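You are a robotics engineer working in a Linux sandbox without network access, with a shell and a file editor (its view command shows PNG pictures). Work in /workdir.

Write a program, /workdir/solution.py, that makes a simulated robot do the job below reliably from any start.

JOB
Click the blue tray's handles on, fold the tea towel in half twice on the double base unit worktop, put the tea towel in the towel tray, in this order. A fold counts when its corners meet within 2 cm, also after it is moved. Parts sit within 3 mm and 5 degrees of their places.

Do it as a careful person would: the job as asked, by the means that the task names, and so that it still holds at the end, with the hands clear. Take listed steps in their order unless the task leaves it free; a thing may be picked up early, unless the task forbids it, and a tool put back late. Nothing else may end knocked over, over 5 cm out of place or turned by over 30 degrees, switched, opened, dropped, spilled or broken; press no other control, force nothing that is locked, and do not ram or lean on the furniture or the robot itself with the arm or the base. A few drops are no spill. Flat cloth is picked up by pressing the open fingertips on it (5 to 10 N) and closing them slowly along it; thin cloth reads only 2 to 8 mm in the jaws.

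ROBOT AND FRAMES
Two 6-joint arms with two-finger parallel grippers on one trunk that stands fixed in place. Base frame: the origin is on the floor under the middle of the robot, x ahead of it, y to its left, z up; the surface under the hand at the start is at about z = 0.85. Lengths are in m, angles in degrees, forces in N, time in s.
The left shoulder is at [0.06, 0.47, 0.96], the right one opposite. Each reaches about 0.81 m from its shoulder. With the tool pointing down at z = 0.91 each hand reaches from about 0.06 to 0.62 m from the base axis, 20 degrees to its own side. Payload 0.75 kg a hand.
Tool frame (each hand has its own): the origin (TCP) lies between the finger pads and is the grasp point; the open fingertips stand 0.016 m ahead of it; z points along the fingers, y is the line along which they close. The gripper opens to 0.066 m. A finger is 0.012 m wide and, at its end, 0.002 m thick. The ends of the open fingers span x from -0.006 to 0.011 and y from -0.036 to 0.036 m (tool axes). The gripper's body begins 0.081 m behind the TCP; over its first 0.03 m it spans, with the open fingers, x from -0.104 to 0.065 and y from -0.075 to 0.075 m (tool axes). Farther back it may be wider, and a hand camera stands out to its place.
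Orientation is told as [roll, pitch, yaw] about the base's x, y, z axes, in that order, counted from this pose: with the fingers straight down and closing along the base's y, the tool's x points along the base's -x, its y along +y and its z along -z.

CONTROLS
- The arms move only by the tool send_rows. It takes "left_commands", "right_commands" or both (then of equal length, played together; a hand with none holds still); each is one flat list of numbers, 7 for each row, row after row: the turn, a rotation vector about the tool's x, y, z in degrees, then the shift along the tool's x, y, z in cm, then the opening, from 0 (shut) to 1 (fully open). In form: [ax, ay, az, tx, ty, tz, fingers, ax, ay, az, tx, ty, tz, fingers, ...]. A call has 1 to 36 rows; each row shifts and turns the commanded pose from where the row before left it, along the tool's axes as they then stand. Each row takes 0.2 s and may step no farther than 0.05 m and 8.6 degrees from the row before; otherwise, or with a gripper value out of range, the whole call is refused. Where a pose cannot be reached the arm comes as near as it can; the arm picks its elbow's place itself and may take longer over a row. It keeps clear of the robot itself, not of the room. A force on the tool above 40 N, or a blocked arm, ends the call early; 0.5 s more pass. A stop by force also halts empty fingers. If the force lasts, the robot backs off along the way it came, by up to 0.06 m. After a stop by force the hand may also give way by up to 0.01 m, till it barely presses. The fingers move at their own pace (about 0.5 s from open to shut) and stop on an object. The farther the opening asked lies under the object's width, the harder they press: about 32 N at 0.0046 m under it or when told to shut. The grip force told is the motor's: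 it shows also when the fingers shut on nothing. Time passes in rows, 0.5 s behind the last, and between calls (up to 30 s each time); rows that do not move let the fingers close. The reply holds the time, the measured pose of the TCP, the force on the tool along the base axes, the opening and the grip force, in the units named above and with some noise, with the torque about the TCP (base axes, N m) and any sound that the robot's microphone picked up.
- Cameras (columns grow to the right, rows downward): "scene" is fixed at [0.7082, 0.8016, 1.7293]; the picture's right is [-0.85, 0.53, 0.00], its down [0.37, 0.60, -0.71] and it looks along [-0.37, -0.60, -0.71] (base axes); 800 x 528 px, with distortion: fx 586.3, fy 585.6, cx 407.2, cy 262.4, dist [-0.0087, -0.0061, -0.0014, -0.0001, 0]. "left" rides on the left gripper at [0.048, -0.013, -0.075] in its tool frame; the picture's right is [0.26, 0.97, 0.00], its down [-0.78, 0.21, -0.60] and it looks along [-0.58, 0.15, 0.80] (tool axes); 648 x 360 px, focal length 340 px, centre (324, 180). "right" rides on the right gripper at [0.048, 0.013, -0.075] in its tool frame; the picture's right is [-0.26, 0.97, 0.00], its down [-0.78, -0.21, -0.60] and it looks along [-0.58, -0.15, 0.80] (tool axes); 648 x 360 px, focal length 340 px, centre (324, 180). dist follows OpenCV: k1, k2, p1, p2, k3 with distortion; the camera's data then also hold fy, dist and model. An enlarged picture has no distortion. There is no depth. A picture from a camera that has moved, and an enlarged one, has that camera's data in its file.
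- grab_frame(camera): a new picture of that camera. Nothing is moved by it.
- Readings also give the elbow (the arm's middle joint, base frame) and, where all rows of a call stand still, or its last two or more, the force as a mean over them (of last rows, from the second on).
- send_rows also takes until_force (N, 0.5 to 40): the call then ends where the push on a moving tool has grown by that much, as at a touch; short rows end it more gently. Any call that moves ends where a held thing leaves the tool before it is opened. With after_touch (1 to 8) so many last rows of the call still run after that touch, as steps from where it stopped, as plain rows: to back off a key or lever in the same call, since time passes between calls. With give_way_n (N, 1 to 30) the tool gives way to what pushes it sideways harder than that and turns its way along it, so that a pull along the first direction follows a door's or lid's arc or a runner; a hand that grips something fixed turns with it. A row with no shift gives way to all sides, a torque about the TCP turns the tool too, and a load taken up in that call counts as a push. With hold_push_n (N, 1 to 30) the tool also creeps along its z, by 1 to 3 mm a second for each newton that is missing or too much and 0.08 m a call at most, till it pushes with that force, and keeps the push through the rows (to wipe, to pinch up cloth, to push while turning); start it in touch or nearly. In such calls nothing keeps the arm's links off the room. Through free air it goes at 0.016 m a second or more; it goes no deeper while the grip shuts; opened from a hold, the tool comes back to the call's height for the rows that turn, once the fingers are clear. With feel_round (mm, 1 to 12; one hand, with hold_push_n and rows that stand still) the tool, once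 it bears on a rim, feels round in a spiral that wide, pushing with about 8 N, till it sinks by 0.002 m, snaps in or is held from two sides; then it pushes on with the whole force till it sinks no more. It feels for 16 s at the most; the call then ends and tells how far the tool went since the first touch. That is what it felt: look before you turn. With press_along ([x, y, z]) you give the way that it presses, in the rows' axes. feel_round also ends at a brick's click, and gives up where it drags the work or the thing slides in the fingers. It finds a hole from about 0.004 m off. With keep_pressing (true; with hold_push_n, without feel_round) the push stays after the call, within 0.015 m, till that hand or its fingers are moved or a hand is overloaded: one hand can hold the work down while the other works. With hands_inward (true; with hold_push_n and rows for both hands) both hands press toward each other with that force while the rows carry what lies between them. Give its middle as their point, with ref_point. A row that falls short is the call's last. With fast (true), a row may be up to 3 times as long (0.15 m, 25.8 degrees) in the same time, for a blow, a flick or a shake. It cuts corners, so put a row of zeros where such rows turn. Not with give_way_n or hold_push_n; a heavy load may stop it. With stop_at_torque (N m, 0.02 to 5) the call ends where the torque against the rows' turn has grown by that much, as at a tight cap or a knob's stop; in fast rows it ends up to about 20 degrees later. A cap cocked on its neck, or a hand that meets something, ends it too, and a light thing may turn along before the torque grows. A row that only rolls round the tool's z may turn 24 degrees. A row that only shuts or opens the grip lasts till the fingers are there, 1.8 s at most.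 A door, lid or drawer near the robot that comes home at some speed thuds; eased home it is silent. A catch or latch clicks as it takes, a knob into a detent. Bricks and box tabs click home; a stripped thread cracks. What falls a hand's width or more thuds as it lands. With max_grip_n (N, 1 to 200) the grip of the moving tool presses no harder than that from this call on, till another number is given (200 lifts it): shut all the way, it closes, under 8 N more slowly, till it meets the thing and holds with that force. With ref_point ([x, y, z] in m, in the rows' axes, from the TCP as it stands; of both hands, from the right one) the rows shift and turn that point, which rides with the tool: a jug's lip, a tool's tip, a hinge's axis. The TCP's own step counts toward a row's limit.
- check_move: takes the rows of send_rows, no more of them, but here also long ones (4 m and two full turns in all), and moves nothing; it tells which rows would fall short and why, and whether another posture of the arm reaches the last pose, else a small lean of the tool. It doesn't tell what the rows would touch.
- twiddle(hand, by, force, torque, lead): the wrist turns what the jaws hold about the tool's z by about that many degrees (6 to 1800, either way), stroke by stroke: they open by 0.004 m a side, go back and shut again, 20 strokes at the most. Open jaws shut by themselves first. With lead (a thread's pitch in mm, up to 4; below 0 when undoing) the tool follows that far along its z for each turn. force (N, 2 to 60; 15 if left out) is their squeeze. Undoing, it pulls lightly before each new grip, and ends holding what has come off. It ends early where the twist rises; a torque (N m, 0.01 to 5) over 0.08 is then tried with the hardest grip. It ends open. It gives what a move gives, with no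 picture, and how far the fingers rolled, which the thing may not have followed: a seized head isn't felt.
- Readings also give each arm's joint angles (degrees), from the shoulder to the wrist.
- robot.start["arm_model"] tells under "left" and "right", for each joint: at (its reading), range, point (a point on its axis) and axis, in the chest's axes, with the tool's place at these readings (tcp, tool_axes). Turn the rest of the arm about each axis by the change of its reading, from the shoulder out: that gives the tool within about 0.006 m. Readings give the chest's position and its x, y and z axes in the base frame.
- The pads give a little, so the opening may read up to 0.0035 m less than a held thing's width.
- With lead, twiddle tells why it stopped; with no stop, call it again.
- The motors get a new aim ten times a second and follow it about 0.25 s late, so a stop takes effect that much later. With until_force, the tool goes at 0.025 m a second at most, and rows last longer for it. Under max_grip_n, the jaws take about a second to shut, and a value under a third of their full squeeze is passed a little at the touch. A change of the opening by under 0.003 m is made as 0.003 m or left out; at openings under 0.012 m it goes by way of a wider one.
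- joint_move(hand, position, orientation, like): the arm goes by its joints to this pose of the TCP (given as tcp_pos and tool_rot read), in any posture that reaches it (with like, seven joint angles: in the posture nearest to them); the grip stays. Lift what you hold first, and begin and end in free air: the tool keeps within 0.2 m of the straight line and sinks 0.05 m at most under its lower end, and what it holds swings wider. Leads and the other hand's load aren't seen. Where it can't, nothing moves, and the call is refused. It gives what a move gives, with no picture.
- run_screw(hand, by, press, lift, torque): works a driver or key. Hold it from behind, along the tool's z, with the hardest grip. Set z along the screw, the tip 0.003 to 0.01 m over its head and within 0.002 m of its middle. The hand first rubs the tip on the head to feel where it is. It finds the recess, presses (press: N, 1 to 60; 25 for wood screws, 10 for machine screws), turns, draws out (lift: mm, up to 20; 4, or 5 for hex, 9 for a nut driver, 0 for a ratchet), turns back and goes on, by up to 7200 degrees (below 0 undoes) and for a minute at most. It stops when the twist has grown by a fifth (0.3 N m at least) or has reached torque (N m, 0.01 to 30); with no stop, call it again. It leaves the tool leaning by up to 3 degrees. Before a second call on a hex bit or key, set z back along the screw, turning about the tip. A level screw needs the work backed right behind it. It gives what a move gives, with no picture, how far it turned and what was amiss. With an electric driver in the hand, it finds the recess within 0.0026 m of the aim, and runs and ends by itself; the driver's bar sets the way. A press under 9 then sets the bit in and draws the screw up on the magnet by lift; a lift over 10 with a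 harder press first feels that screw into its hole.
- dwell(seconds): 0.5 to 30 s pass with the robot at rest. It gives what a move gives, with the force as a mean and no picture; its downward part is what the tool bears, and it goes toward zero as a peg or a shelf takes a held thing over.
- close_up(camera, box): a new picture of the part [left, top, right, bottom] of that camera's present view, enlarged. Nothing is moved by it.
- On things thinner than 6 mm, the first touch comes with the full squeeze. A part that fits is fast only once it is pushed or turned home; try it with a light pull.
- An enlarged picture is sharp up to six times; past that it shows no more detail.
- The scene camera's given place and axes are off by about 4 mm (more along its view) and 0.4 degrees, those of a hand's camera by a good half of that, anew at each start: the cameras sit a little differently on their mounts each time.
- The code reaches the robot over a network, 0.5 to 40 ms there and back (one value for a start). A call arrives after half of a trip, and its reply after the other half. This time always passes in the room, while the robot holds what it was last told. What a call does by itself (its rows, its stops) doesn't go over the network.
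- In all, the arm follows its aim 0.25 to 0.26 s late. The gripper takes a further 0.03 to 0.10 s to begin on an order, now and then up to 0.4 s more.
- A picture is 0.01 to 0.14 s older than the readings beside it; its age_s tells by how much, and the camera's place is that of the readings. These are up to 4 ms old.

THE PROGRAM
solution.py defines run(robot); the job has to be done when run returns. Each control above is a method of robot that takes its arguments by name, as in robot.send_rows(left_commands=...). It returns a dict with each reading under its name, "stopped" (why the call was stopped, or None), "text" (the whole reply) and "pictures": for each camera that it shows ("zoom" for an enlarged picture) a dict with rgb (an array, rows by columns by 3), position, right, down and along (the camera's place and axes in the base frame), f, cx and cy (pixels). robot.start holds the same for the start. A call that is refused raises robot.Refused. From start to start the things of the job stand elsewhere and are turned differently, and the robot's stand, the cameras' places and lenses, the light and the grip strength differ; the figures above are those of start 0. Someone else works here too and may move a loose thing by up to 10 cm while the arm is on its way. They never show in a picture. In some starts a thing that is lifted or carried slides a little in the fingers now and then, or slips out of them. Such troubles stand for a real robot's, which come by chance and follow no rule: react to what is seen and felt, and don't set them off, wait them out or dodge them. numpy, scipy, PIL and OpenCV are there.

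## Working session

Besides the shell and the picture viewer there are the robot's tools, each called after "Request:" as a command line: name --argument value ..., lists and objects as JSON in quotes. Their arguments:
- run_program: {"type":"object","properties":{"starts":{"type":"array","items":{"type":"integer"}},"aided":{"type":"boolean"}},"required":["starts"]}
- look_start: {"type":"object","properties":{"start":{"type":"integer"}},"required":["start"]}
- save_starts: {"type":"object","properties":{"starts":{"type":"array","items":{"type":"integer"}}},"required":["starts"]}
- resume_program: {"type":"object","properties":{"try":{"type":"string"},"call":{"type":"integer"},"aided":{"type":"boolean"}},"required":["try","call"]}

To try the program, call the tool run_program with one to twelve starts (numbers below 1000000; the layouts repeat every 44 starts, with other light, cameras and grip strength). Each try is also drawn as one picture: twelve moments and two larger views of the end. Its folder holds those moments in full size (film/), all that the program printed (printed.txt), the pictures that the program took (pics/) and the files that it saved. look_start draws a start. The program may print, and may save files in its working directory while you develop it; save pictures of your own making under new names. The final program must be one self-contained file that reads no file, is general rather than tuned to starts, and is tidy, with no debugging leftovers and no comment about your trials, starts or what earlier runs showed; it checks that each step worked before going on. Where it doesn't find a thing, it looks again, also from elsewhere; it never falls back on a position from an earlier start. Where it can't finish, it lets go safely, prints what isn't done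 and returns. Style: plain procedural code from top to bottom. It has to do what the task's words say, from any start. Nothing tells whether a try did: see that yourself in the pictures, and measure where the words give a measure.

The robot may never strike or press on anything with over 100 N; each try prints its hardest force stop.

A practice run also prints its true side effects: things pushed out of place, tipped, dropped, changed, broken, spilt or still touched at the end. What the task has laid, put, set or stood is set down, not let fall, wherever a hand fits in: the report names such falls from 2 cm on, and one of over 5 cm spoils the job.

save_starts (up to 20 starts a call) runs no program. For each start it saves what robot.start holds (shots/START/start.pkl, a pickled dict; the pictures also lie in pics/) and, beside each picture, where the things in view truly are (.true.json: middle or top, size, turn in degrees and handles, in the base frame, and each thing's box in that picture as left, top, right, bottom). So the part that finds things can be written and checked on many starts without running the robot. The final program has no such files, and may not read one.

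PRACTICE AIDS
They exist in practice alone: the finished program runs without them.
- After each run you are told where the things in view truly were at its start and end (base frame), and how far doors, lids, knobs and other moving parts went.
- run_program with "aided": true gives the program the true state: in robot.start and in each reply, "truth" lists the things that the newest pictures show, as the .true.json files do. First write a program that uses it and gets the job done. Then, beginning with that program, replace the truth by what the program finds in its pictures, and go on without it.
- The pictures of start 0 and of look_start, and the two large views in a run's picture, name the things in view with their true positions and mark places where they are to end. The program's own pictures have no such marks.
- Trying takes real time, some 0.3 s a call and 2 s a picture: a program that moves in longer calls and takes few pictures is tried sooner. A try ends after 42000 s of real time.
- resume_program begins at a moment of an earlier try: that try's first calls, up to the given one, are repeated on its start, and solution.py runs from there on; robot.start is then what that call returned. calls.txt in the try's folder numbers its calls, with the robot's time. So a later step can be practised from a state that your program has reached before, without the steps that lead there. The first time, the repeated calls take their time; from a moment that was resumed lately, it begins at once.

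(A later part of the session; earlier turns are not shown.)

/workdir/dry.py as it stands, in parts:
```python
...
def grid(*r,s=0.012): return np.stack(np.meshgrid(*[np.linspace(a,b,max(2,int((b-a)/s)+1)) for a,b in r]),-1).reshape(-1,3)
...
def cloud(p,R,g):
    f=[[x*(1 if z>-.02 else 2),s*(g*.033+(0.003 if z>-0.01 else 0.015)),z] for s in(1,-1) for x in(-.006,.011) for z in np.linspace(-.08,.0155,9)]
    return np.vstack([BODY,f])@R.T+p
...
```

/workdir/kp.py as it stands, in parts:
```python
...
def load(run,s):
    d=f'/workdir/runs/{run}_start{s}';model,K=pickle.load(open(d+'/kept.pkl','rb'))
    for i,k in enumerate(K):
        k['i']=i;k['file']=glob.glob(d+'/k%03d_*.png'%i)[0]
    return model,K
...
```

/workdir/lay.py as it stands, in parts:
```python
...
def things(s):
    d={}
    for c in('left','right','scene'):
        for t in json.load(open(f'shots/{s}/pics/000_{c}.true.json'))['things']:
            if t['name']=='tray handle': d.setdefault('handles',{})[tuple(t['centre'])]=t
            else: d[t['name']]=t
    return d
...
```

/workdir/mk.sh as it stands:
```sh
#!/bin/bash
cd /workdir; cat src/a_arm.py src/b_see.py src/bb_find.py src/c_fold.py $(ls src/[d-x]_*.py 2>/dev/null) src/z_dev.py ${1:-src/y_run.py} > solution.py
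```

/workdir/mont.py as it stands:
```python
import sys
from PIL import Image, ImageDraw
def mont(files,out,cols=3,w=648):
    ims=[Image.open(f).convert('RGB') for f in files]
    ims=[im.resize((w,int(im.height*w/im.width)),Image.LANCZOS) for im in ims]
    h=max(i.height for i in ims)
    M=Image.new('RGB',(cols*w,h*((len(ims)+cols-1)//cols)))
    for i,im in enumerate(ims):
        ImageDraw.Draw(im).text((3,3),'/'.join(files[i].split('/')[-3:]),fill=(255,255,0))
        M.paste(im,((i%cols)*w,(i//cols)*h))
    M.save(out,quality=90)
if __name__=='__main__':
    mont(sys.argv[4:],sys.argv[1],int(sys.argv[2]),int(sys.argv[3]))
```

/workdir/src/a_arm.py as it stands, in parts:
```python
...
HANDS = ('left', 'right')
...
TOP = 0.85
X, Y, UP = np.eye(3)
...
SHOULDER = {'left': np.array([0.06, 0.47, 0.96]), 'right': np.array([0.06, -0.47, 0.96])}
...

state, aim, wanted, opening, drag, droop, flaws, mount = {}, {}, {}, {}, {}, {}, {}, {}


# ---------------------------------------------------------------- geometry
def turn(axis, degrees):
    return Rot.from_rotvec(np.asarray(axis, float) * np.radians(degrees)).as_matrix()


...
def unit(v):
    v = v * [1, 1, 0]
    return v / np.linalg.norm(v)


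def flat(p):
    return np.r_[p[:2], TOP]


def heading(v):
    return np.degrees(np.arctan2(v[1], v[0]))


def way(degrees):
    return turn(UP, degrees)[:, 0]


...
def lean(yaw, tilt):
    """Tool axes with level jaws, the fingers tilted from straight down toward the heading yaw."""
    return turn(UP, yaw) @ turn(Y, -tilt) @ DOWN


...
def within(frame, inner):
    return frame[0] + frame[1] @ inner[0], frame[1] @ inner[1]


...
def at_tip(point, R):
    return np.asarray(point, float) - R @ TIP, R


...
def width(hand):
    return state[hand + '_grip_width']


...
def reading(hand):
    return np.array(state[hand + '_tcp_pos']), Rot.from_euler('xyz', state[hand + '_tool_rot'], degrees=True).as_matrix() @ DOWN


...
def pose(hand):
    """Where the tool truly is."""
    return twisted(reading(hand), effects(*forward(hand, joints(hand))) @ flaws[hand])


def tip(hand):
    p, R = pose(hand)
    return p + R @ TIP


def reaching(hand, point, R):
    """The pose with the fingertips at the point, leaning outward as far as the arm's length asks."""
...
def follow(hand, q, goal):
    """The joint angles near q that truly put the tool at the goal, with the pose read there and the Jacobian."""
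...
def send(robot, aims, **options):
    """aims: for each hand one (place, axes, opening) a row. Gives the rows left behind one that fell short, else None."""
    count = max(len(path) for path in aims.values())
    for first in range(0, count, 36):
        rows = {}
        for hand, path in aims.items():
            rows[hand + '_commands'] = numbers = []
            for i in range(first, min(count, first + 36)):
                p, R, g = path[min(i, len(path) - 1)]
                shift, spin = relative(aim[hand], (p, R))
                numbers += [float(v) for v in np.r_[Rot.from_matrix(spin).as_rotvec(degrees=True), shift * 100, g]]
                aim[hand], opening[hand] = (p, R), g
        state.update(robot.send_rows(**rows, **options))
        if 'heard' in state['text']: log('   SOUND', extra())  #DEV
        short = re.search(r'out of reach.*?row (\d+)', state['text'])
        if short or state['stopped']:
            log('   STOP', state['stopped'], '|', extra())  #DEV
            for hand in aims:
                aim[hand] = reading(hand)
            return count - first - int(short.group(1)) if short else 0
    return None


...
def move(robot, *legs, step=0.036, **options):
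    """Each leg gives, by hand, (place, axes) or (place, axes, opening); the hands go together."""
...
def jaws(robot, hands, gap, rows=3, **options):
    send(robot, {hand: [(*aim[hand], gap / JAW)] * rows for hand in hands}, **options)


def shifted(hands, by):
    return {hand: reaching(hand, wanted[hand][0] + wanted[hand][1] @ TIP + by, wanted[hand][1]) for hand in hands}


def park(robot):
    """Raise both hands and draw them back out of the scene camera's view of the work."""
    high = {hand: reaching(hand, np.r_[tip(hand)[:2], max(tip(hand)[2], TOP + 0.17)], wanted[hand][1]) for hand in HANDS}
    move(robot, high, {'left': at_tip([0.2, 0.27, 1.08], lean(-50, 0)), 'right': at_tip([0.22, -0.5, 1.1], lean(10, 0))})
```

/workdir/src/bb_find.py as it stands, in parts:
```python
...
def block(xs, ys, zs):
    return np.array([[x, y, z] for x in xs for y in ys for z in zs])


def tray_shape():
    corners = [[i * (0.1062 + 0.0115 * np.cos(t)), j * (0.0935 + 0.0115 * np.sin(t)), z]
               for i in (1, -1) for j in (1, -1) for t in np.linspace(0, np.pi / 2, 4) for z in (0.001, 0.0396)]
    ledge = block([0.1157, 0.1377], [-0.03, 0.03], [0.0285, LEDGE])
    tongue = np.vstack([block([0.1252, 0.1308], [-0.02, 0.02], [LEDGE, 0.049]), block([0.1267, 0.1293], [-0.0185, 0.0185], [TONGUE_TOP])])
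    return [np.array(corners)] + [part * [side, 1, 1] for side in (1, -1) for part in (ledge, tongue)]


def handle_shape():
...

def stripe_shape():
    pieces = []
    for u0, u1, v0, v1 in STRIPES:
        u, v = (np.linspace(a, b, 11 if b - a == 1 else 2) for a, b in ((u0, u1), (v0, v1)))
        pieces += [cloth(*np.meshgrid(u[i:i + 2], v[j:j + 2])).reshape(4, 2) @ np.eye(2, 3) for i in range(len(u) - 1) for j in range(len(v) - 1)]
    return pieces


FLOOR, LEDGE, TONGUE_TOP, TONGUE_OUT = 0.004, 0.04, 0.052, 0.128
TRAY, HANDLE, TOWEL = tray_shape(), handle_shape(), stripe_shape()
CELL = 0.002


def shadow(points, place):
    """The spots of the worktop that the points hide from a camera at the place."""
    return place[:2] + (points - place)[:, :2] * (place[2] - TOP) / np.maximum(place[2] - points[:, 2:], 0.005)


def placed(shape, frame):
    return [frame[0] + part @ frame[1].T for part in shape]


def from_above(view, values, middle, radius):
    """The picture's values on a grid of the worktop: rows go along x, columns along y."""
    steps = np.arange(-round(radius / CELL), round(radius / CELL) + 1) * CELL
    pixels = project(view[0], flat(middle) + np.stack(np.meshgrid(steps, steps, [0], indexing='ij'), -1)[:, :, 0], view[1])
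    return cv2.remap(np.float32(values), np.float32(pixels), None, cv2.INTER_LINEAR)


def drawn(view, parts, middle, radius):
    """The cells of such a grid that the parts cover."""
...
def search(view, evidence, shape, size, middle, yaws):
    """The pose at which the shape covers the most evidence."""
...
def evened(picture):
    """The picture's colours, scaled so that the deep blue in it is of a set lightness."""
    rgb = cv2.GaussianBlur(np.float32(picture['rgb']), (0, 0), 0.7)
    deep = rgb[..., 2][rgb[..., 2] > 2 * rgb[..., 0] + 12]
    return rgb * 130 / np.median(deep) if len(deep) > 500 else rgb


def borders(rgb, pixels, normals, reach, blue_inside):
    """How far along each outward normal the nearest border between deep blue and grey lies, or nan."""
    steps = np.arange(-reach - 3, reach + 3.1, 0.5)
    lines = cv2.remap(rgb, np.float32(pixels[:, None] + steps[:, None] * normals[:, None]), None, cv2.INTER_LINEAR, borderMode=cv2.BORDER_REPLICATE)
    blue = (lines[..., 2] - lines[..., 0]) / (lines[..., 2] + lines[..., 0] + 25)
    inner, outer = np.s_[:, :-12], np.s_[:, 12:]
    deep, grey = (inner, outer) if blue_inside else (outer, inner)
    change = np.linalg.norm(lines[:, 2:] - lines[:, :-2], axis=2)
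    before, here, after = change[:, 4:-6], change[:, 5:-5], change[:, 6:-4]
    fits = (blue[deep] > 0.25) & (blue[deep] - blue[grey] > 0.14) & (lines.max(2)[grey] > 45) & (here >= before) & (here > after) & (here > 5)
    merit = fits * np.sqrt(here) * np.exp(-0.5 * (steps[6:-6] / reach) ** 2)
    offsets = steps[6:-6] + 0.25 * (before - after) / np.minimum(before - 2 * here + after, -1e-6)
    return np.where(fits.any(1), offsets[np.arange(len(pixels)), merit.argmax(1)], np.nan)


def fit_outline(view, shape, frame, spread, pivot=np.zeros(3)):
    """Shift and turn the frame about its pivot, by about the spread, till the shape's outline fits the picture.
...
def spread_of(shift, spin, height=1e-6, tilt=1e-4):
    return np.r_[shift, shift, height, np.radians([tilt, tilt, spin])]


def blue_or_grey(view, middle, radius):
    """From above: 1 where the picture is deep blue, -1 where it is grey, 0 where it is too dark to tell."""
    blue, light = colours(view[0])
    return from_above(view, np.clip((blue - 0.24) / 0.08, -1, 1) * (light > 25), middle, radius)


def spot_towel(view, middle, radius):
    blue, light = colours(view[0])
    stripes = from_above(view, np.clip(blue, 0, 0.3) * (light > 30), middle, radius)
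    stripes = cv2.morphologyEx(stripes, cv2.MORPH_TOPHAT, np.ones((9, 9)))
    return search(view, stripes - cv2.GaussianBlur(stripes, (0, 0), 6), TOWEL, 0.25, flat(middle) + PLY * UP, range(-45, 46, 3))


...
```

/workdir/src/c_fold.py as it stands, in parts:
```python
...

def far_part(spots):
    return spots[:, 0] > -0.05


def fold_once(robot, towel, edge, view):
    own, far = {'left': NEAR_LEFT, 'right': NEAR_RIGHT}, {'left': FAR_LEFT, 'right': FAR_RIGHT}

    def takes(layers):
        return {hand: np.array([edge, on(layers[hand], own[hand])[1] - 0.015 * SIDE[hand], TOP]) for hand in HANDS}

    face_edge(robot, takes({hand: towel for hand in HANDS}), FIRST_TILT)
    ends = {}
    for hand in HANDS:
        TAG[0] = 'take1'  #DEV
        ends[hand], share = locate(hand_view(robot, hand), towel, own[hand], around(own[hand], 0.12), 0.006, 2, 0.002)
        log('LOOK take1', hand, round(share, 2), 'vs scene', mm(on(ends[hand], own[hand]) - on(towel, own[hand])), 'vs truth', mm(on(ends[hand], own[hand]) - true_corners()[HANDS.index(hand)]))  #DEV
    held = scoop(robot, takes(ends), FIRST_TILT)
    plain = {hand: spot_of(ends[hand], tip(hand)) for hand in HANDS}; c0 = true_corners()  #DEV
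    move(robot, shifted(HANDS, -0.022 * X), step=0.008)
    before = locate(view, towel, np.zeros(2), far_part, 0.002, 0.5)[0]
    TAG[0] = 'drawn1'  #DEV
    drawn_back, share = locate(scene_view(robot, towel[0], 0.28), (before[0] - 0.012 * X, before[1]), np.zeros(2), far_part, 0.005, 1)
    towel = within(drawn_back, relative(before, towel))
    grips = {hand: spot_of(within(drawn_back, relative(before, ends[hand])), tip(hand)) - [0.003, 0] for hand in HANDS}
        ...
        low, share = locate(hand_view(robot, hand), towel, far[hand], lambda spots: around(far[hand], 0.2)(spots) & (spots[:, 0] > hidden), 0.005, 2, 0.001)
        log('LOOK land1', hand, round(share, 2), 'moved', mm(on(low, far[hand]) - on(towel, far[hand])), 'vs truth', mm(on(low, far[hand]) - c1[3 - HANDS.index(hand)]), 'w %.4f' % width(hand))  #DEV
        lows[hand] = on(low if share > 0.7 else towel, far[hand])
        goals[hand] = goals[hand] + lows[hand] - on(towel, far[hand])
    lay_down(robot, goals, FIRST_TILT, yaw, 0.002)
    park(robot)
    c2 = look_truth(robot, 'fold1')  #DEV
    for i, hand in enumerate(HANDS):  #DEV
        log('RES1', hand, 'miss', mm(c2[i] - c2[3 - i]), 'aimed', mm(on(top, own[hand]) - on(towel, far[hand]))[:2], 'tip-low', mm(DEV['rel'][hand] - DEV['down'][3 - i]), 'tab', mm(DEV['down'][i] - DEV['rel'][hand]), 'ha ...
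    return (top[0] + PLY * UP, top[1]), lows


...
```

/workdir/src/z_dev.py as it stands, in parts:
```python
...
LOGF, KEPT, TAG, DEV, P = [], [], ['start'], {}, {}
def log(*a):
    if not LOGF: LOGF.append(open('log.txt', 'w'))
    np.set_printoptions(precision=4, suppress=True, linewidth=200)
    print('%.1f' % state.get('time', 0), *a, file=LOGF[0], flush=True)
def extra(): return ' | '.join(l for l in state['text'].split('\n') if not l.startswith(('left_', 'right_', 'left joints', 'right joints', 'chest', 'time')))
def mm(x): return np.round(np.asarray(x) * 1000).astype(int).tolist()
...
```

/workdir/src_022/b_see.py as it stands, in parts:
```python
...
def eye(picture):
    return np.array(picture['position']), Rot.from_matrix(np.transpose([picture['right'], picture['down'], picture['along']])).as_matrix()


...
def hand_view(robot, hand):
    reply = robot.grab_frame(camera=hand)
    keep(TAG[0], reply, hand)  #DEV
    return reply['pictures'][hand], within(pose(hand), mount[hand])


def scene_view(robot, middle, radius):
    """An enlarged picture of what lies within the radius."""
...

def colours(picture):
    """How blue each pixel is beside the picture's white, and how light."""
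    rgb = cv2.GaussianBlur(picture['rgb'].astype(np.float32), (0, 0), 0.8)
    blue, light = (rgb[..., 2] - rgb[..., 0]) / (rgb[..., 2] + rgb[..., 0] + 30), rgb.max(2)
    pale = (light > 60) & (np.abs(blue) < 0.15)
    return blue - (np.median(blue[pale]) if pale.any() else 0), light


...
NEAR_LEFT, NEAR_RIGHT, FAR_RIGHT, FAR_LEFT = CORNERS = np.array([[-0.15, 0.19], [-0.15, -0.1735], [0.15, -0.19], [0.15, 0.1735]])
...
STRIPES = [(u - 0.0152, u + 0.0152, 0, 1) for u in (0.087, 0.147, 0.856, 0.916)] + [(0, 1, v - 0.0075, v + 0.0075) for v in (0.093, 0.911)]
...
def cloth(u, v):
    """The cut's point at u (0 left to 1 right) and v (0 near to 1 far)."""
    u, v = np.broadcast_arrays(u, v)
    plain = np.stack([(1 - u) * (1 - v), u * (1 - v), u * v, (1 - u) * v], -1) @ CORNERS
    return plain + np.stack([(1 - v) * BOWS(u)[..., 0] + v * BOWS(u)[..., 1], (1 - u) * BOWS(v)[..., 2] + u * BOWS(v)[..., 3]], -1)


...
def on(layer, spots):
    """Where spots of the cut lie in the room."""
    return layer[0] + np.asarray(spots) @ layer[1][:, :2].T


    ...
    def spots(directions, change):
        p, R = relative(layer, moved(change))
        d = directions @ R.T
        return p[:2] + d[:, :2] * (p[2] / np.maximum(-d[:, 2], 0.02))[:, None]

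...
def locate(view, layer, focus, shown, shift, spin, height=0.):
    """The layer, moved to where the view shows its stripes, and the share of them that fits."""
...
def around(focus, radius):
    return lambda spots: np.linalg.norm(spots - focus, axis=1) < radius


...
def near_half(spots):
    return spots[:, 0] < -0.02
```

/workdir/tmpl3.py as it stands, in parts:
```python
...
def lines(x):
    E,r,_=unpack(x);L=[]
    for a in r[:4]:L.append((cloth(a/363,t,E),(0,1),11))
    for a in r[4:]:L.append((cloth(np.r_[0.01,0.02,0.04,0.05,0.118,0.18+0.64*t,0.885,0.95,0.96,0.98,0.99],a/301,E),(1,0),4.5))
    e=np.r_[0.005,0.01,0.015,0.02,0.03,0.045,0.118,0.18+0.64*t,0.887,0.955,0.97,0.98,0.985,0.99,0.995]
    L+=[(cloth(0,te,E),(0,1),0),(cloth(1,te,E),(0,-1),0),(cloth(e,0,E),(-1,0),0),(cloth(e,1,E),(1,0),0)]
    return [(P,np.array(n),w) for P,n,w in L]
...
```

```bash
cd /workdir && for s in 14 171 296 428 51 179 333 456 107 245 381 513; do echo "== $s $(grep -h ' P ' runs/024_start$s/log.txt | cut -c24-)"; grep -h "RES1\|LOOK strip\|take2 right\|TAB2\|land2\|RES2" runs/024_start$s/log.txt | sed 's/, /,/g; s/aimed [^ ]* //; s/vs rigid [^ ]* //; s/vs scene [^ ]* //; s/free length [^ ]* //; s/max [0-9]* [^ ]* //; s/ w 0.*//; s/LOOK //; s/vs truth/vt/g; s/low moved/lm/' | cut -d' ' -f2- | cut -c1-150; done | head -75
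```

```text
== 14 'glide': 0, 'apart': 0.002}
RES1 left miss [13,4,2] tip-low [-4,-10,9] tab [1,14,12] hand [1,0] lm [-2,-1] [0,0] [0,0]
RES1 right miss [-13,8,2] tip-low [-29,22,7] tab [-3,-10,11] hand [0,0] lm [2,0] [1,0] [0,0]
strip left 0.98 vt [1,1,1] under [2,-5,3]
strip right 0.71 vt [3,-1,-1] under [1,0,1]
take2 right 0.95 vt [1,-5,6] under [0,-4,13]
TAB2 0.95 plain [-19,-16,0] far end lag [8,10,0] true (tool) [[-3,1,-7],[5,1,-19]] far vt [2,-1] under [-3,-2]
land2 0.91 moved [1,1,0] vt [0,-2,1]
RES2 miss [-8,0,12] tip-low [-23,15,12] tab [[-2,-3,4],[-6,-17,7]] hand [-1,1] lm [2,2] [5,-2] [6,1]
== 171 glide': 0, 'apart': 0.002}
RES1 left miss [9,7,1] tip-low [-14,-6,10] tab [3,14,16] hand [0,0] lm [-1,-1] [1,1] [0,0]
RES1 right miss [-14,9,4] tip-low [-35,21,7] tab [0,-8,17] hand [-1,2] lm [1,0] [0,0] [0,0]
strip left 0.94 vt [3,0,2] under [-1,0,3]
strip right 0.7 vt [2,-2,-2] under [0,0,2]
take2 right 0.93 vt [-2,-3,2] under [-2,0,12]
TAB2 0.85 plain [-20,-17,0] far end lag [6,5,0] true (tool) [[0,-2,-9],[8,-2,-20]] far vt [1,-4] under [1,0]
land2 0.91 moved [2,5,0] vt [1,-1,2]
RES2 miss [0,1,8] tip-low [-19,16,13] tab [[1,-4,6],[-1,-17,13]] hand [-1,2] lm [2,2] [2,0] [1,1]
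== 296 glide': 0, 'apart': 0}
RES1 left miss [6,9,2] tip-low [-13,-7,7] tab [-1,17,10] hand [-1,1] lm [-2,0] [4,1] [1,-1]
RES1 right miss [-15,10,2] tip-low [-34,23,7] tab [0,-8,17] hand [-1,2] lm [1,1] [0,0] [-1,0]
strip left 0.9 vt [3,1,1] under [-5,2,3]
strip right 0.76 vt [4,-2,0] under [1,0,2]
take2 right 0.92 vt [0,-2,4] under [0,1,12]
TAB2 0.81 plain [-20,-16,0] far end lag [3,4,0] true (tool) [[-2,1,-7],[8,0,-21]] far vt [2,-1] under [2,7]
land2 0.92 moved [-1,1,0] vt [2,0,2]
RES2 miss [2,3,8] tip-low [-17,18,13] tab [[0,-3,7],[-1,-18,16]] hand [0,1] lm [-1,0] [3,0] [0,0]
== 428 'glide': 0, 'apart': 0.002}
RES1 left miss [7,9,1] tip-low [-12,-6,10] tab [-1,18,12] hand [-1,-1] lm [-2,-1] [0,0] [0,0]
RES1 right miss [-11,10,1] tip-low [-37,21,9] tab [-1,-7,17] hand [0,0] lm [2,0] [2,-1] [0,0]
strip left 0.92 vt [0,0,2] under [-3,2,3]
strip right 0.72 vt [3,-2,1] under [0,1,2]
take2 right 0.92 vt [-3,-3,4] under [-3,1,11]
TAB2 0.85 plain [-23,-14,0] far end lag [6,-1,0] true (tool) [[-2,-1,-8],[3,-1,-20]] far vt [2,-5] under [3,-3]
land2 0.88 moved [7,6,0] vt [-1,-5,2]
RES2 miss [0,-9,6] tip-low [-20,11,14] tab [[-1,-4,10],[-4,-15,18]] hand [1,2] lm [9,6] [6,0] [2,1]
== 51 'glide': 0.5, 'apart': 0.002}
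RES1 left miss [16,5,4] tip-low [-5,-9,10] tab [0,15,7] hand [-1,0] lm [-5,0] [-1,-2] [-1,1]
RES1 right miss [-11,6,3] tip-low [-27,18,9] tab [-1,-8,11] hand [1,0] lm [4,1] [8,-3] [0,1]
strip left 0.99 vt [-4,0,-1] under [4,-1,3]
strip right 0.96 vt [1,0,-1] under [-4,0,2]
take2 right 0.95 vt [-2,-5,0] under [-2,0,8]
TAB2 1.0 plain [-17,-14,0] far end lag [6,8,0] true (tool) [[1,-2,-5],[7,-1,-14]] far vt [-1,-1] under [-1,-10]
land2 0.95 moved [9,4,0] vt [2,0,-1]
RES2 miss [-2,-10,8] tip-low [-16,9,15] tab [[-1,-4,3],[-2,-14,8]] hand [1,1] lm [6,3] [6,0] [0,-1]
== 179 'glide': 0.5, 'apart': 0}
RES1 left miss [11,-4,4] tip-low [-15,-21,10] tab [3,13,14] hand [0,-2] lm [-2,-1] [-2,-3] [0,0]
RES1 right miss [-15,9,2] tip-low [-31,20,7] tab [0,-8,15] hand [2,0] lm [2,0] [9,-3] [-1,0]
strip left 0.91 vt [6,3,-1] under [4,-8,3]
strip right 0.78 vt [2,-2,0] under [-6,2,2]
take2 right 0.94 vt [1,-1,5] under [4,7,13]
TAB2 0.95 plain [-21,-14,0] far end lag [8,9,0] true (tool) [[1,1,-10],[9,2,-25]] far vt [4,-6] under [-4,-3]
land2 0.84 moved [6,5,0] vt [2,-7,-1]
RES2 miss [2,-11,4] tip-low [-18,9,13] tab [[0,-6,9],[-3,-22,18]] hand [1,1] lm [6,5] [3,-1] [0,0]
== 333 glide': 0.5, 'apart': 0}
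RES1 left miss [3,11,1] tip-low [-14,-4,11] tab [2,13,13] hand [1,0] lm [-5,0] [-1,-3] [0,0]
RES1 right miss [-8,13,5] tip-low [-34,24,11] tab [0,-7,18] hand [0,-1] lm [7,0] [8,-3] [0,0]
strip left 0.88 vt [4,2,2] under [0,4,3]
strip right 0.74 vt [2,-4,0] under [0,2,5]
take2 right 0.85 vt [0,-6,4] under [-1,-3,18]
TAB2 0.79 plain [-19,-13,0] far end lag [2,-6,0] true (tool) [[-3,1,-6],[1,2,-18]] far vt [1,-6] under [3,-3]
land2 0.81 moved [2,4,0] vt [1,-3,2]
RES2 miss [0,-2,8] tip-low [-17,12,13] tab [[0,0,6],[-2,-10,14]] hand [0,3] lm [1,1] [6,2] [0,0]
== 456 glide': 0.5, 'apart': 0.002}
RES1 left miss [8,7,2] tip-low [-10,-6,10] tab [2,13,9] hand [1,-1] lm [-6,-1] [0,-2] [0,0]
RES1 right miss [-13,8,1] tip-low [-33,17,10] tab [0,-8,13] hand [-1,0] lm [6,0] [6,-3] [-1,0]
strip left 0.94 vt [3,-1,1] under [3,2,3]
strip right 0.91 vt [1,1,1] under [-5,1,2]
take2 right 0.93 vt [-1,2,5] under [-3,8,13]
TAB2 0.93 plain [-21,-14,0] far end lag [7,8,0] true (tool) [[2,-1,-11],[10,0,-22]] far vt [-1,-4] under [2,-4]
land2 0.94 moved [4,3,0] vt [-1,-4,1]
RES2 miss [-9,-8,8] tip-low [-25,10,13] tab [[0,-6,6],[-3,-20,11]] hand [-1,1] lm [4,3] [8,-1] [0,-1]
== 107 glide': 1, 'apart': 0.002}
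RES1 left miss [14,4,12] tip-low [-15,-7,8] tab [1,15,12] hand [-3,-1] lm [-7,-1] [-4,-6] [1,0]
RES1 right miss [-12,6,4] tip-low [-32,16,9] tab [-1,-12,14] hand [-2,3] lm [6,0] [11,-3] [0,-1]
```

```bash
cd /workdir && d=runs/024_start428; ls $d | grep -i "hover2\|land2\|down\|fold2\|far2" ; python3 mont.py v/m.png 3 530 $(ls $d/k*hover2_z.png) $(ls $d/f*land2.jpg) $(ls $d/k*down_*.png | tail -3) $(ls $d/k*fold2_z.png)
```

```text
f058_far2.jpg
f060_land2.jpg
k048_down_z.png
k049_down_l.png
k050_down_r.png
k058_far2_z.png
k059_hover2_z.png
k060_land2_r.png
k061_down_z.png
k062_down_l.png
k063_down_r.png
k064_fold2_z.png
```

View /workdir/v/m.png

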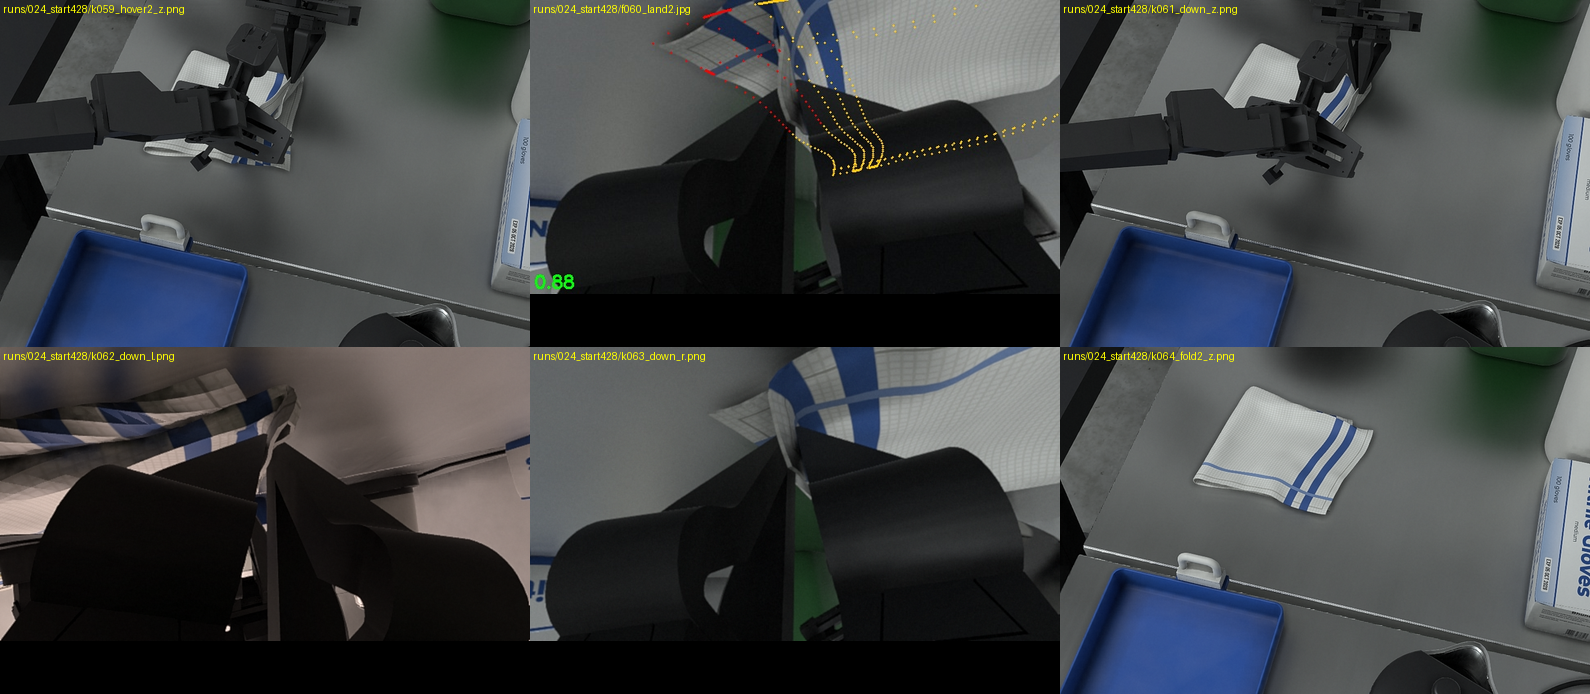

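```bash
cd /workdir && python3 - <<'E'
import pickle,numpy as np
for s in (14,51,107,381,428,296,333,171,456,513):
    m,k=pickle.load(open(f'runs/024_start{s}/kept.pkl','rb'));out=[]
    e=[t for x in k for t in (x['truth'] or []) if t['name'].startswith('double base')][0]['top'][0]-.35
    for x in k:
        if x['tag'] in('take3','held3'):
            t=[t for t in x['truth'] if t['name']=='tea towel']
            if t: c=np.array(t[0]['own_corners']);out.append(x['tag']+' '+' '.join('(%d,%d)'%(round((e-p[0])*1000),round((p[2]-.85)*1000)) for p in c[[3,0,1,2]]))
    print(s,*out,sep=' | ')
E
grep -h -A4 "LOOK take3" runs/024_start{171,456}/log.txt | cut -c1-150
python3 mont.py v/m.png 3 530 $(for s in 14 171 456; do ls runs/024_start$s/k*take3_r.png; done) $(for s in 14 171 456; do ls runs/024_start$s/k*brought_z.png | tail -1; done)
```

```text
14 | take3 (20,-8) (34,-8) (19,9) (29,12) | held3 (5,28) (11,37) (2,31) (9,42)
51 | take3 (13,-3) (28,-7) (23,6) (32,5) | held3 (0,22) (10,37) (7,36) (12,45)
107 | take3 (13,-5) (28,-9) (29,1) (38,0) | held3 (2,25) (10,36) (11,41) (17,49)
381 | take3 (11,-1) (21,-4) (20,4) (31,4) | held3 (-1,22) (7,31) (6,33) (13,43)
428 | take3 (11,-1) (22,-6) (19,4) (30,5) | held3 (-2,21) (7,32) (4,32) (12,42)
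296 | take3 (22,-13) (34,-13) (23,-1) (37,-3) | held3 (3,26) (3,25) (5,35) (17,42)
333 | take3 (20,-9) (30,-14) (25,0) (36,0) | held3 (4,29) (3,26) (7,35) (13,46)
171 | take3 (22,-15) (34,-17) (27,-4) (37,-8) | held3 (-5,21) (-5,21) (9,41) (15,51)
456 | take3 (22,-14) (32,-19) (28,-2) (38,-4) | held3 (-4,11) (8,17) (9,43) (14,53)
513 | take3 (21,-13) (28,-15) (26,-4) (41,-6) | held3 (-1,22) (-2,21) (9,38) (15,50)
221.6 LOOK take3 0.82 vs scene [-4, 0, 0] vs truth [-7, -1, 16]
223.9    under r err [-1, 0, 0] F [-1, -8, 1] w 0.0660 
225.4    lifted r err [-1, 0, -7] F [-1, -1, -3] w 0.0660 
229.7    shut r err [2, 0, 3] F [0, -1, 0] w 0.0040 
229.7 HELD3 max 37 [[9,-1,-13],[-6,-5,7],[-11,6,17],[9,0,-13]] [[5, 0, -3], [6, -1, -28], [-6, -2, -38], [4, 0, -3]]
--
221.3 LOOK take3 0.87 vs scene [-3, -3, -2] vs truth [-3, 0, 10]
223.6    under r err [-2, 0, -2] F [-2, -7, 2] w 0.0660 
225.1    lifted r err [-2, 0, -7] F [0, 0, -3] w 0.0660 
229.6    shut r err [4, -2, 2] F [1, 2, 0] w 0.0035 
229.6 HELD3 max 49 [[-1,-9,-14],[-2,1,12],[-7,12,22],[11,-5,-20]] [[18, 13, -12], [6, -2, -31], [-7, -4, -41], [16, 8, 1]]
```

View /workdir/v/m.png

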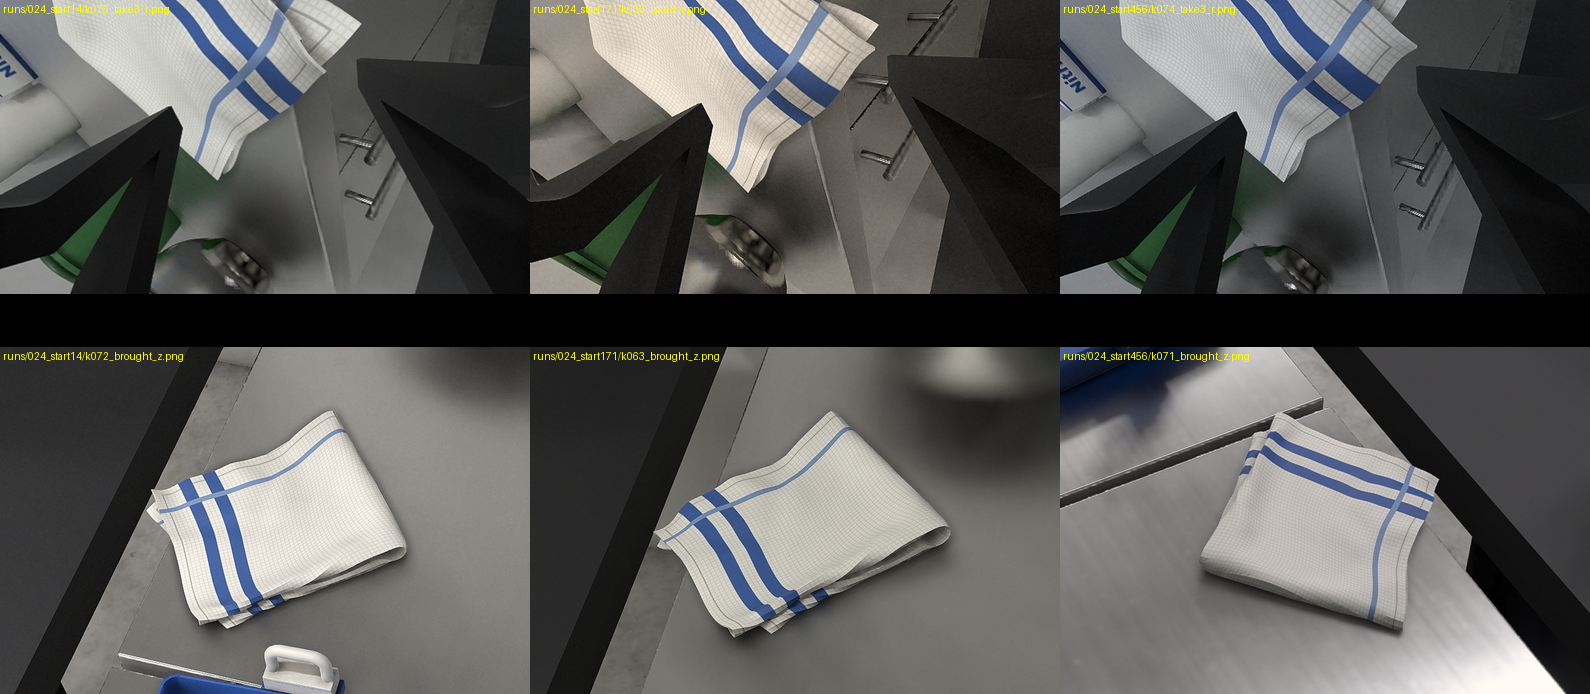

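```bash
cd /workdir && grep -h "  handle" runs/024_start381/log.txt | tr '\n' ' '; ls runs/024_start381/o*tray* | tail -4; grep -h TONGUE runs/024*/log.txt | awk '{printf "%s ", $3}'; python3 mont.py v/m.png 3 530 $(ls runs/024_start245/o*tongue* | head -1) $(ls runs/024_start333/o*tongue* | head -1) $(ls runs/024_start381/o*tray* | tail -3 | head -1) $(ls runs/024_start456/o*over* | head -1) $(ls runs/024_start456/k*pressed* | grep _r | sed -n 2p)  $(ls runs/024_start456/k*pressed* | grep _z | sed -n 2p)
```

```text
43.7    handle 0.04 43.7    handle 0.0 43.7    handle 0.49 72.5    handle 0.04 72.5    handle 0.06 72.5    handle 0.36 runs/024_start381/o061_tray_27.jpg
runs/024_start381/o061_tray_28.jpg
runs/024_start381/o061_tray_29.jpg
runs/024_start381/o061_tray_30.jpg
0.36 0.24 0.36 0.35 0.41 0.24 0.48 0.2 0.33 0.28 0.39 0.11 0.51 0.18 0.42 0.25 0.24 0.48 0.12 0.42 0.1 0.51 0.22 0.3 0.5 0.17 0.43 0.17 0.36 0.24 0.5 0.24 0.4 0.24 0.39 0.16 0.49 0.23 0.36 0.3 0.43 0.14 0.49 0.04 
```

View /workdir/v/m.png

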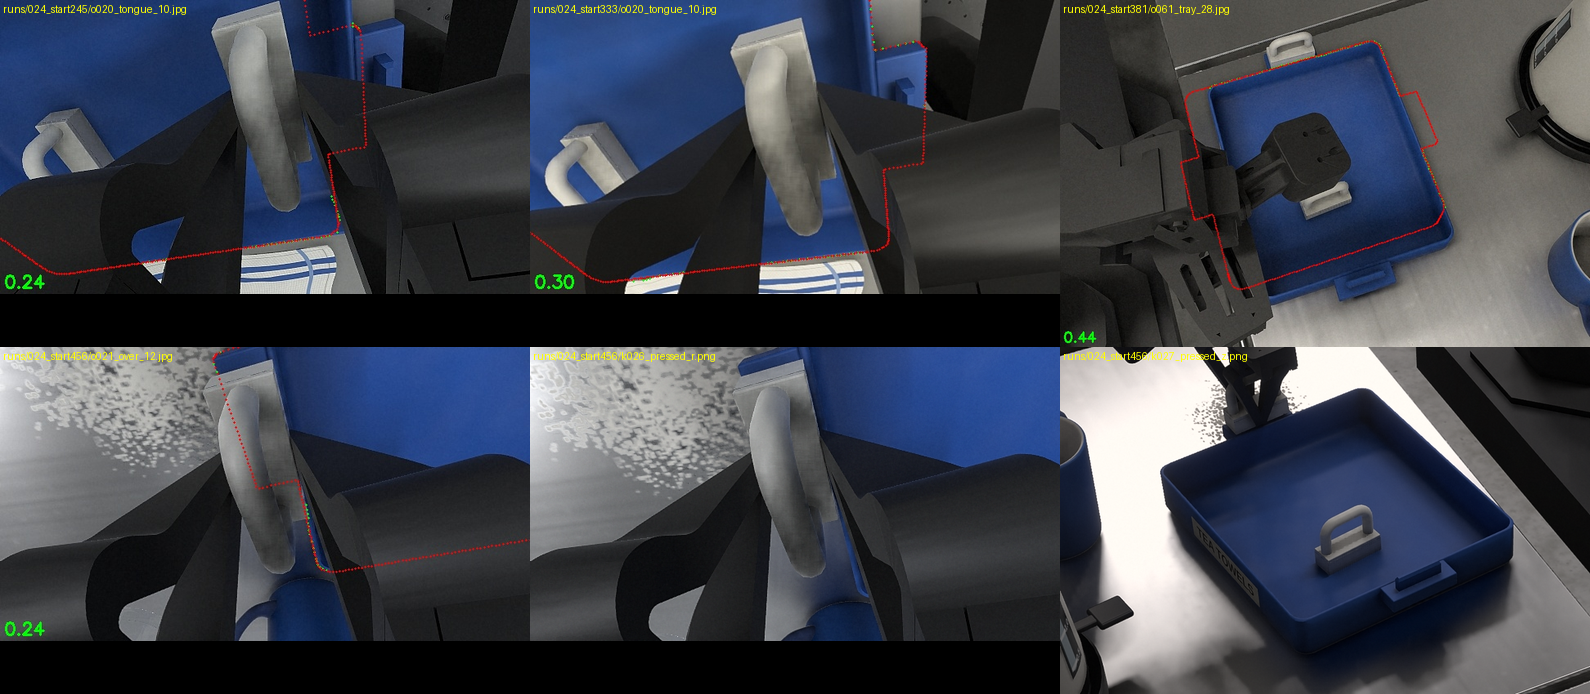

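```bash
cd /workdir && cat > t_park.py <<'E'
import pickle,numpy as np,solution as S,dry,lay
from scipy.spatial import cKDTree
D=[]
for s in range(44):
    st=pickle.load(open(f'shots/{s}/start.pkl','rb'));d=lay.things(s);tr=d['towel tray'];w=d['double base unit worktop']['top']
    tray=np.r_[tr['centre'][:2],.85],S.turn(S.UP,tr['yaw']);c=np.array(d['tea towel']['own_corners'])
    T=S.placed([dry.grid((-.138,.138),(-.105,.105),(0.04,.04),s=.02)],tray)[0]
    W=dry.grid((w[0]-.375,w[0]+.03),(c[:,1].mean()-.2,c[:,1].mean()+.19),(.85,.85),s=.02)
    cam=np.array(st['pictures']['scene']['position']);D.append((s,cam,cKDTree(S.shadow(T,cam)),cKDTree(S.shadow(W,cam))))
print(sorted([tuple(np.round(d[1],1).tolist()) for d in D if d[1][0]<0.45]))
S.state.update(st)
for h in S.HANDS: S.flaws[h]=np.zeros(15)
def body(h,P):
    q=np.array([0,-10,0,100,0,90,0.])
    for _ in range(3): q=S.follow(h,q,P)[0]
    m=S.state['arm_model'][h];R,t,pts=np.eye(3),np.zeros(3),[]
    for a,p,q0,qi in zip(np.array(m['axis']),np.array(m['point']),m['at'],q):
        if a.any():
            pts.append(R@p+t+S.state['chest position']);Ri=S.turn(a/np.linalg.norm(a),qi-q0);t,R=t+R@(p-Ri@p),R@Ri
    L=np.vstack([np.linspace(a,b,12) for a,b in zip(pts,pts[1:])])
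    L=np.vstack([L+o for o in np.vstack([np.eye(3),-np.eye(3)])*.035])
    return np.vstack([L,dry.cloud(*P,1)]),q
for h,p,yaw,tilt in [('right',[0.22,-0.5,1.1],10,0),('right',[0.2,-0.27,1.08],50,0),('right',[0.15,-0.3,1.0],60,0),('right',[0.12,-0.25,1.0],75,0),('right',[0.1,-0.25,1.0],80,0),('right',[0.15,-0.65,1.05],-60,0),('right',[0.2,-0.65,1.05],-50,0),('right',[0.22,-0.5,1.02],-10,0),('left',[0.2,0.27,1.08],-50,0),('left',[0.15,0.25,1.02],-70,0)]:
    B,q=body(h,S.at_tip(p,S.lean(yaw,tilt)))
    r=np.array([[ (cKDTree(S.shadow(B,cam)).query(t.data)[0]<0.02).mean() for t in (T,W)] for s,cam,T,W in D])
    print(h,p,yaw,np.round(q),'tray',np.sort(r[:,0])[::-1][:5].round(2),'towel',np.sort(r[:,1])[::-1][:5].round(2))
E
python3 t_park.py
```

```text
[(-0.3, -0.4, 1.5), (-0.3, -0.4, 1.6), (-0.3, -0.3, 1.5), (-0.2, -0.5, 1.6), (-0.1, -0.4, 1.7), (-0.1, -0.3, 1.8), (0.0, -0.6, 2.1), (0.1, -0.7, 2.1), (0.4, -0.8, 1.6)]
right [0.22, -0.5, 1.1] 10 [-10. -35.   0. 111.  -0. 105. -20.] tray [0.42 0.31 0.21 0.18 0.13] towel [0.02 0.01 0.   0.   0.  ]
right [0.2, -0.27, 1.08] 50 [ 55. -21.   0. 104.  -0.  96.   5.] tray [0.64 0.62 0.54 0.27 0.18] towel [0.38 0.3  0.26 0.23 0.23]
right [0.15, -0.3, 1.0] 60 [ 62. -31.   0. 127.  -0.  84.   2.] tray [0.8  0.79 0.77 0.76 0.39] towel [0.25 0.21 0.16 0.12 0.11]
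right [0.12, -0.25, 1.0] 75 [ 75. -23.   0. 122.  -0.  82.  -0.] tray [0.61 0.58 0.56 0.53 0.18] towel [0.53 0.41 0.39 0.35 0.16]
right [0.1, -0.25, 1.0] 80 [ 80. -24.   0. 123.  -0.  82.  -0.] tray [0.56 0.55 0.55 0.49 0.1 ] towel [0.56 0.43 0.37 0.35 0.12]
right [0.15, -0.65, 1.05] -60 [-63. -29.   0. 116.  -0.  93.  -3.] tray [0.3  0.27 0.21 0.07 0.  ] towel [0. 0. 0. 0. 0.]
right [0.2, -0.65, 1.05] -50 [-52. -24.   0. 113.  -0.  91.  -2.] tray [0.19 0.16 0.09 0.05 0.  ] towel [0. 0. 0. 0. 0.]
right [0.22, -0.5, 1.02] -10 [-11. -37.   0. 127.  -0.  90.  -1.] tray [0.27 0.23 0.21 0.14 0.13] towel [0. 0. 0. 0. 0.]
left [0.2, 0.27, 1.08] -50 [ 55. -21.   0. 104.   0.  96.   5.] tray [0. 0. 0. 0. 0.] towel [0. 0. 0. 0. 0.]
left [0.15, 0.25, 1.02] -70 [ 68. -22.   0. 117.   0.  85.  -2.] tray [0. 0. 0. 0. 0.] towel [0. 0. 0. 0. 0.]
```

```bash
cd /workdir && cp -r src src_024 && python3 - <<'E'
s=open('src/a_arm.py').read()
s=s.replace("state, aim, wanted, opening, drag, droop, flaws, mount = {}, {}, {}, {}, {}, {}, {}, {}\n","state, aim, wanted, opening, drag, droop, flaws, mount = {}, {}, {}, {}, {}, {}, {}, {}\nheard = []\n")
s=s.replace("        if 'heard' in state['text']: log('   SOUND', extra())  #DEV\n","        heard.extend(re.findall(r'heard: (.*)', state['text']))\n        if 'heard' in state['text']: log('   SOUND', extra())  #DEV\n")
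s=s.replace("at_tip([0.22, -0.5, 1.1], lean(10, 0))","at_tip([0.2, -0.65, 1.06], lean(-50, 0))")
s+='''

def let_go(robot):
    """Set down on the worktop whatever the hands hold, and take them away."""
    for hand in HANDS:
        aim[hand], wanted[hand] = reading(hand), pose(hand)
    holding = [hand for hand in HANDS if opening[hand] < 0.1 and width(hand) > 0.0006]
    if holding:
        move(robot, shifted(holding, max(0, 0.34 - tip(holding[0])[0]) * (X + 0.3 * UP)))
        move(robot, shifted(holding, (TOP + 0.012 - tip(holding[0])[2]) * UP), until_force=8)
        jaws(robot, holding, 0.03)
    park(robot)
'''
open('src/a_arm.py','w').write(s)

s=open('src/b_see.py').read()
s=s.replace('''def colours(picture):''','''def view_from_above(robot, hand, middle):
    yaw = heading(middle - SHOULDER[hand])
    move(robot, {hand: reaching(hand, flat(middle) - 0.17 * way(yaw) + 0.21 * UP, lean(yaw, -12))})
    return hand_view(robot, hand)


def colours(picture):''')
s+='''

def far_part(spots):
    return spots[:, 0] > -0.05


def left_end(spots):
    return around(NEAR_LEFT, 0.11)(spots) & near_half(spots)


def right_end(spots):
    return (spots[:, 1] < -0.06) & near_half(spots)


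def top_quarter(spots):
    return (spots[:, 0] > 0.02) & (spots[:, 1] < -0.03)
'''
open('src/b_see.py','w').write(s)

s=open('src/bb_find.py').read()
a=s.index('def stripe_shape'); b=s.index('FLOOR, LEDGE')
s=s[:a]+'''def stripe_pieces():
    pieces = []
    for u0, u1, v0, v1 in STRIPES:
        u, v = (np.linspace(a, b, 11 if b - a == 1 else 2) for a, b in ((u0, u1), (v0, v1)))
        pieces += [cloth(*np.meshgrid(u[i:i + 2], v[j:j + 2])).reshape(4, 2) for i in range(len(u) - 1) for j in range(len(v) - 1)]
    return pieces


'''+s[b:]
s=s.replace("TRAY, HANDLE, TOWEL = tray_shape(), handle_shape(), stripe_shape()","TRAY, HANDLE = tray_shape(), handle_shape()")
s=s.replace("""    fits = (blue[deep] > 0.25) & (blue[deep] - blue[grey] > 0.14) & (lines.max(2)[grey] > 45) & (here >= before) & (here > after) & (here > 5)
""","""    no_finger = (lines.max(2)[grey] > 45) | (pixels[:, 1:] < FINGER_ROW)
    fits = (blue[deep] > 0.25) & (blue[deep] - blue[grey] > 0.14) & no_finger & (here >= before) & (here > after) & (here > 5)
""")
s=s.replace("CELL = 0.002\n","CELL = 0.002\nFINGER_ROW = 85\n")
a=s.index('def spot_towel')
s=s[:a]+'''def spot_layer(view, layer, focus, shown):
    """A rough place for the shown part of the layer, searched for in a wide ring about its last place."""
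    blue, light = colours(view[0])
    middle = on(layer, focus)
    stripes = from_above(view, np.clip(blue, 0, 0.3) * (light > 30), middle, 0.42)
    stripes = cv2.morphologyEx(stripes, cv2.MORPH_TOPHAT, np.ones((9, 9)))
    shape = [on(layer, piece) - middle for piece in stripe_pieces() if shown(piece).all()]
    found = search(view, stripes - cv2.GaussianBlur(stripes, (0, 0), 6), shape, 0.25, middle, range(-45, 46, 3))
    return within(found, (layer[0] - middle, layer[1]))


def find_layer(robot, layer, focus, shown, radius):
    """The layer as it lies now and the view that shows it, or two Nones.

    It is looked for where it is expected, then all around, then with the hand cameras."""
    middle = on(layer, focus)
    for look in ('here', 'around') + HANDS:
        guess = layer
        if look != 'here':
            view = scene_view(robot, middle, 0.42) if look == 'around' else view_from_above(robot, look, middle)
            guess = spot_layer(view, layer, focus, shown)
        if look in HANDS:
            park(robot)
        else:
            view = scene_view(robot, on(guess, focus), radius)
        seen, share = locate(view, guess, focus, shown, 0.01, 4)
        log('   find', look, round(share, 2))  #DEV
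        if share > 0.65:
            return seen, view
    return None, None


def still_there(robot, layer, focus, shown):
    seen, share = locate(scene_view(robot, on(layer, focus), 0.25), layer, focus, shown, 0.004, 1.5)
    log('   still', round(share, 2), mm(on(seen, focus) - on(layer, focus)))  #DEV
    return share > 0.5 and np.linalg.norm(on(seen, focus) - on(layer, focus)) < 0.008


def tray_in(robot, view=None):
    """The tray as this view or else the scene camera shows it, and the view; or two Nones."""
    middle, radius = np.array([0.42, -0.3, TOP]), 0.38
    wide = view or scene_view(robot, middle, radius)
    place, axes = search(wide, blue_or_grey(wide, middle, radius), TRAY, 0.22, middle, range(0, 180, 4))
    view = view or scene_view(robot, place, 0.2)
    guesses = [(place + shift * unit(place - view[1][0]), turn(UP, spin) @ axes) for spin in (0, 90) for shift in (0, 0.015, 0.03)]
    tray, share = max((fit_outline(view, TRAY, guess, spread_of(0.006, 3)) for guess in guesses), key=lambda fit: fit[1])
    log('   tray', round(share, 2))  #DEV
    return (tray, view) if share > 0.4 else (None, None)


def find_tray(robot):
    tray, view = tray_in(robot)
    for y in (-0.25, -0.45):
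        if tray is None:
            tray, view = tray_in(robot, view_from_above(robot, 'right', np.array([0.44, y, TOP])))
    return tray, view


def seats(tray):
    return [within(tray, (np.array([side * TONGUE_OUT, 0, LEDGE]), np.eye(3))) for side in (1, -1)]


def loose_handle(view, tray):
    """A handle that stands in the tray, or None."""
    def cover(shape, frame):
        return drawn(view, placed(shape, frame), tray[0], 0.22)

    inside = cover([block([-0.112, 0.112], [-0.099, 0.099], [LEDGE])], tray) > sum(cover(HANDLE, seat) for seat in seats(tray))
    light = from_above(view, evened(view[0]).max(2), tray[0], 0.22) > 85
    evidence = np.float32(np.where(inside, np.minimum(-blue_or_grey(view, tray[0], 0.22), light), -0.5))
    for _ in range(3):
        handle, share = fit_outline(view, HANDLE, search(view, evidence, HANDLE, 0.08, tray[0] + FLOOR * UP, range(0, 180, 6)), spread_of(0.003, 5))
        log('   handle', round(share, 2))  #DEV
        if share > 0.45:
            return handle
        evidence[cover(HANDLE, handle) > 0] = -1
    return None
'''
open('src/bb_find.py','w').write(s)
E
cat t_h2.py
```

```text
import pickle,numpy as np,cv2,solution as S,glob,sys
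S.log=lambda *a:None;S.dev_outline=lambda *a:None
from multiprocessing import Pool
def one(d):
    m,K=pickle.load(open(d+'/kept.pkl','rb'));out=[]
    idx=[i for i,k in enumerate(K) if k['tag']=='tray']
    for a,b in zip(idx[::2],idx[1::2]):
        V=[]
        for i in(a,b):
            p=dict(K[i]['pic'],rgb=cv2.imread(glob.glob(f'{d}/k{i:03d}_*.png')[0])[...,::-1].copy());V.append((p,S.eye(p)))
        g=S.spot_tray(V[0],np.array([0.42,-0.3,0.85]),0.38);tr,sh=S.fit_tray(V[1],g);h=S.loose_handle(V[1],tr)
        t=[t for t in K[b]['truth'] if t['name']=='towel tray'][0]
        out.append('%.2f %s %.1f %s'%(sh,S.mm((tr[0]-t['centre']-K[b]['offset'])[:2]),S.wrap(S.heading(tr[1][:,0])-t['yaw'],180),'H' if h else '-'))
    return d[9:]+' '+' | '.join(out)
for l in Pool(8).map(one,sorted(glob.glob('runs/%s_*'%sys.argv[1]))): print(l)
```

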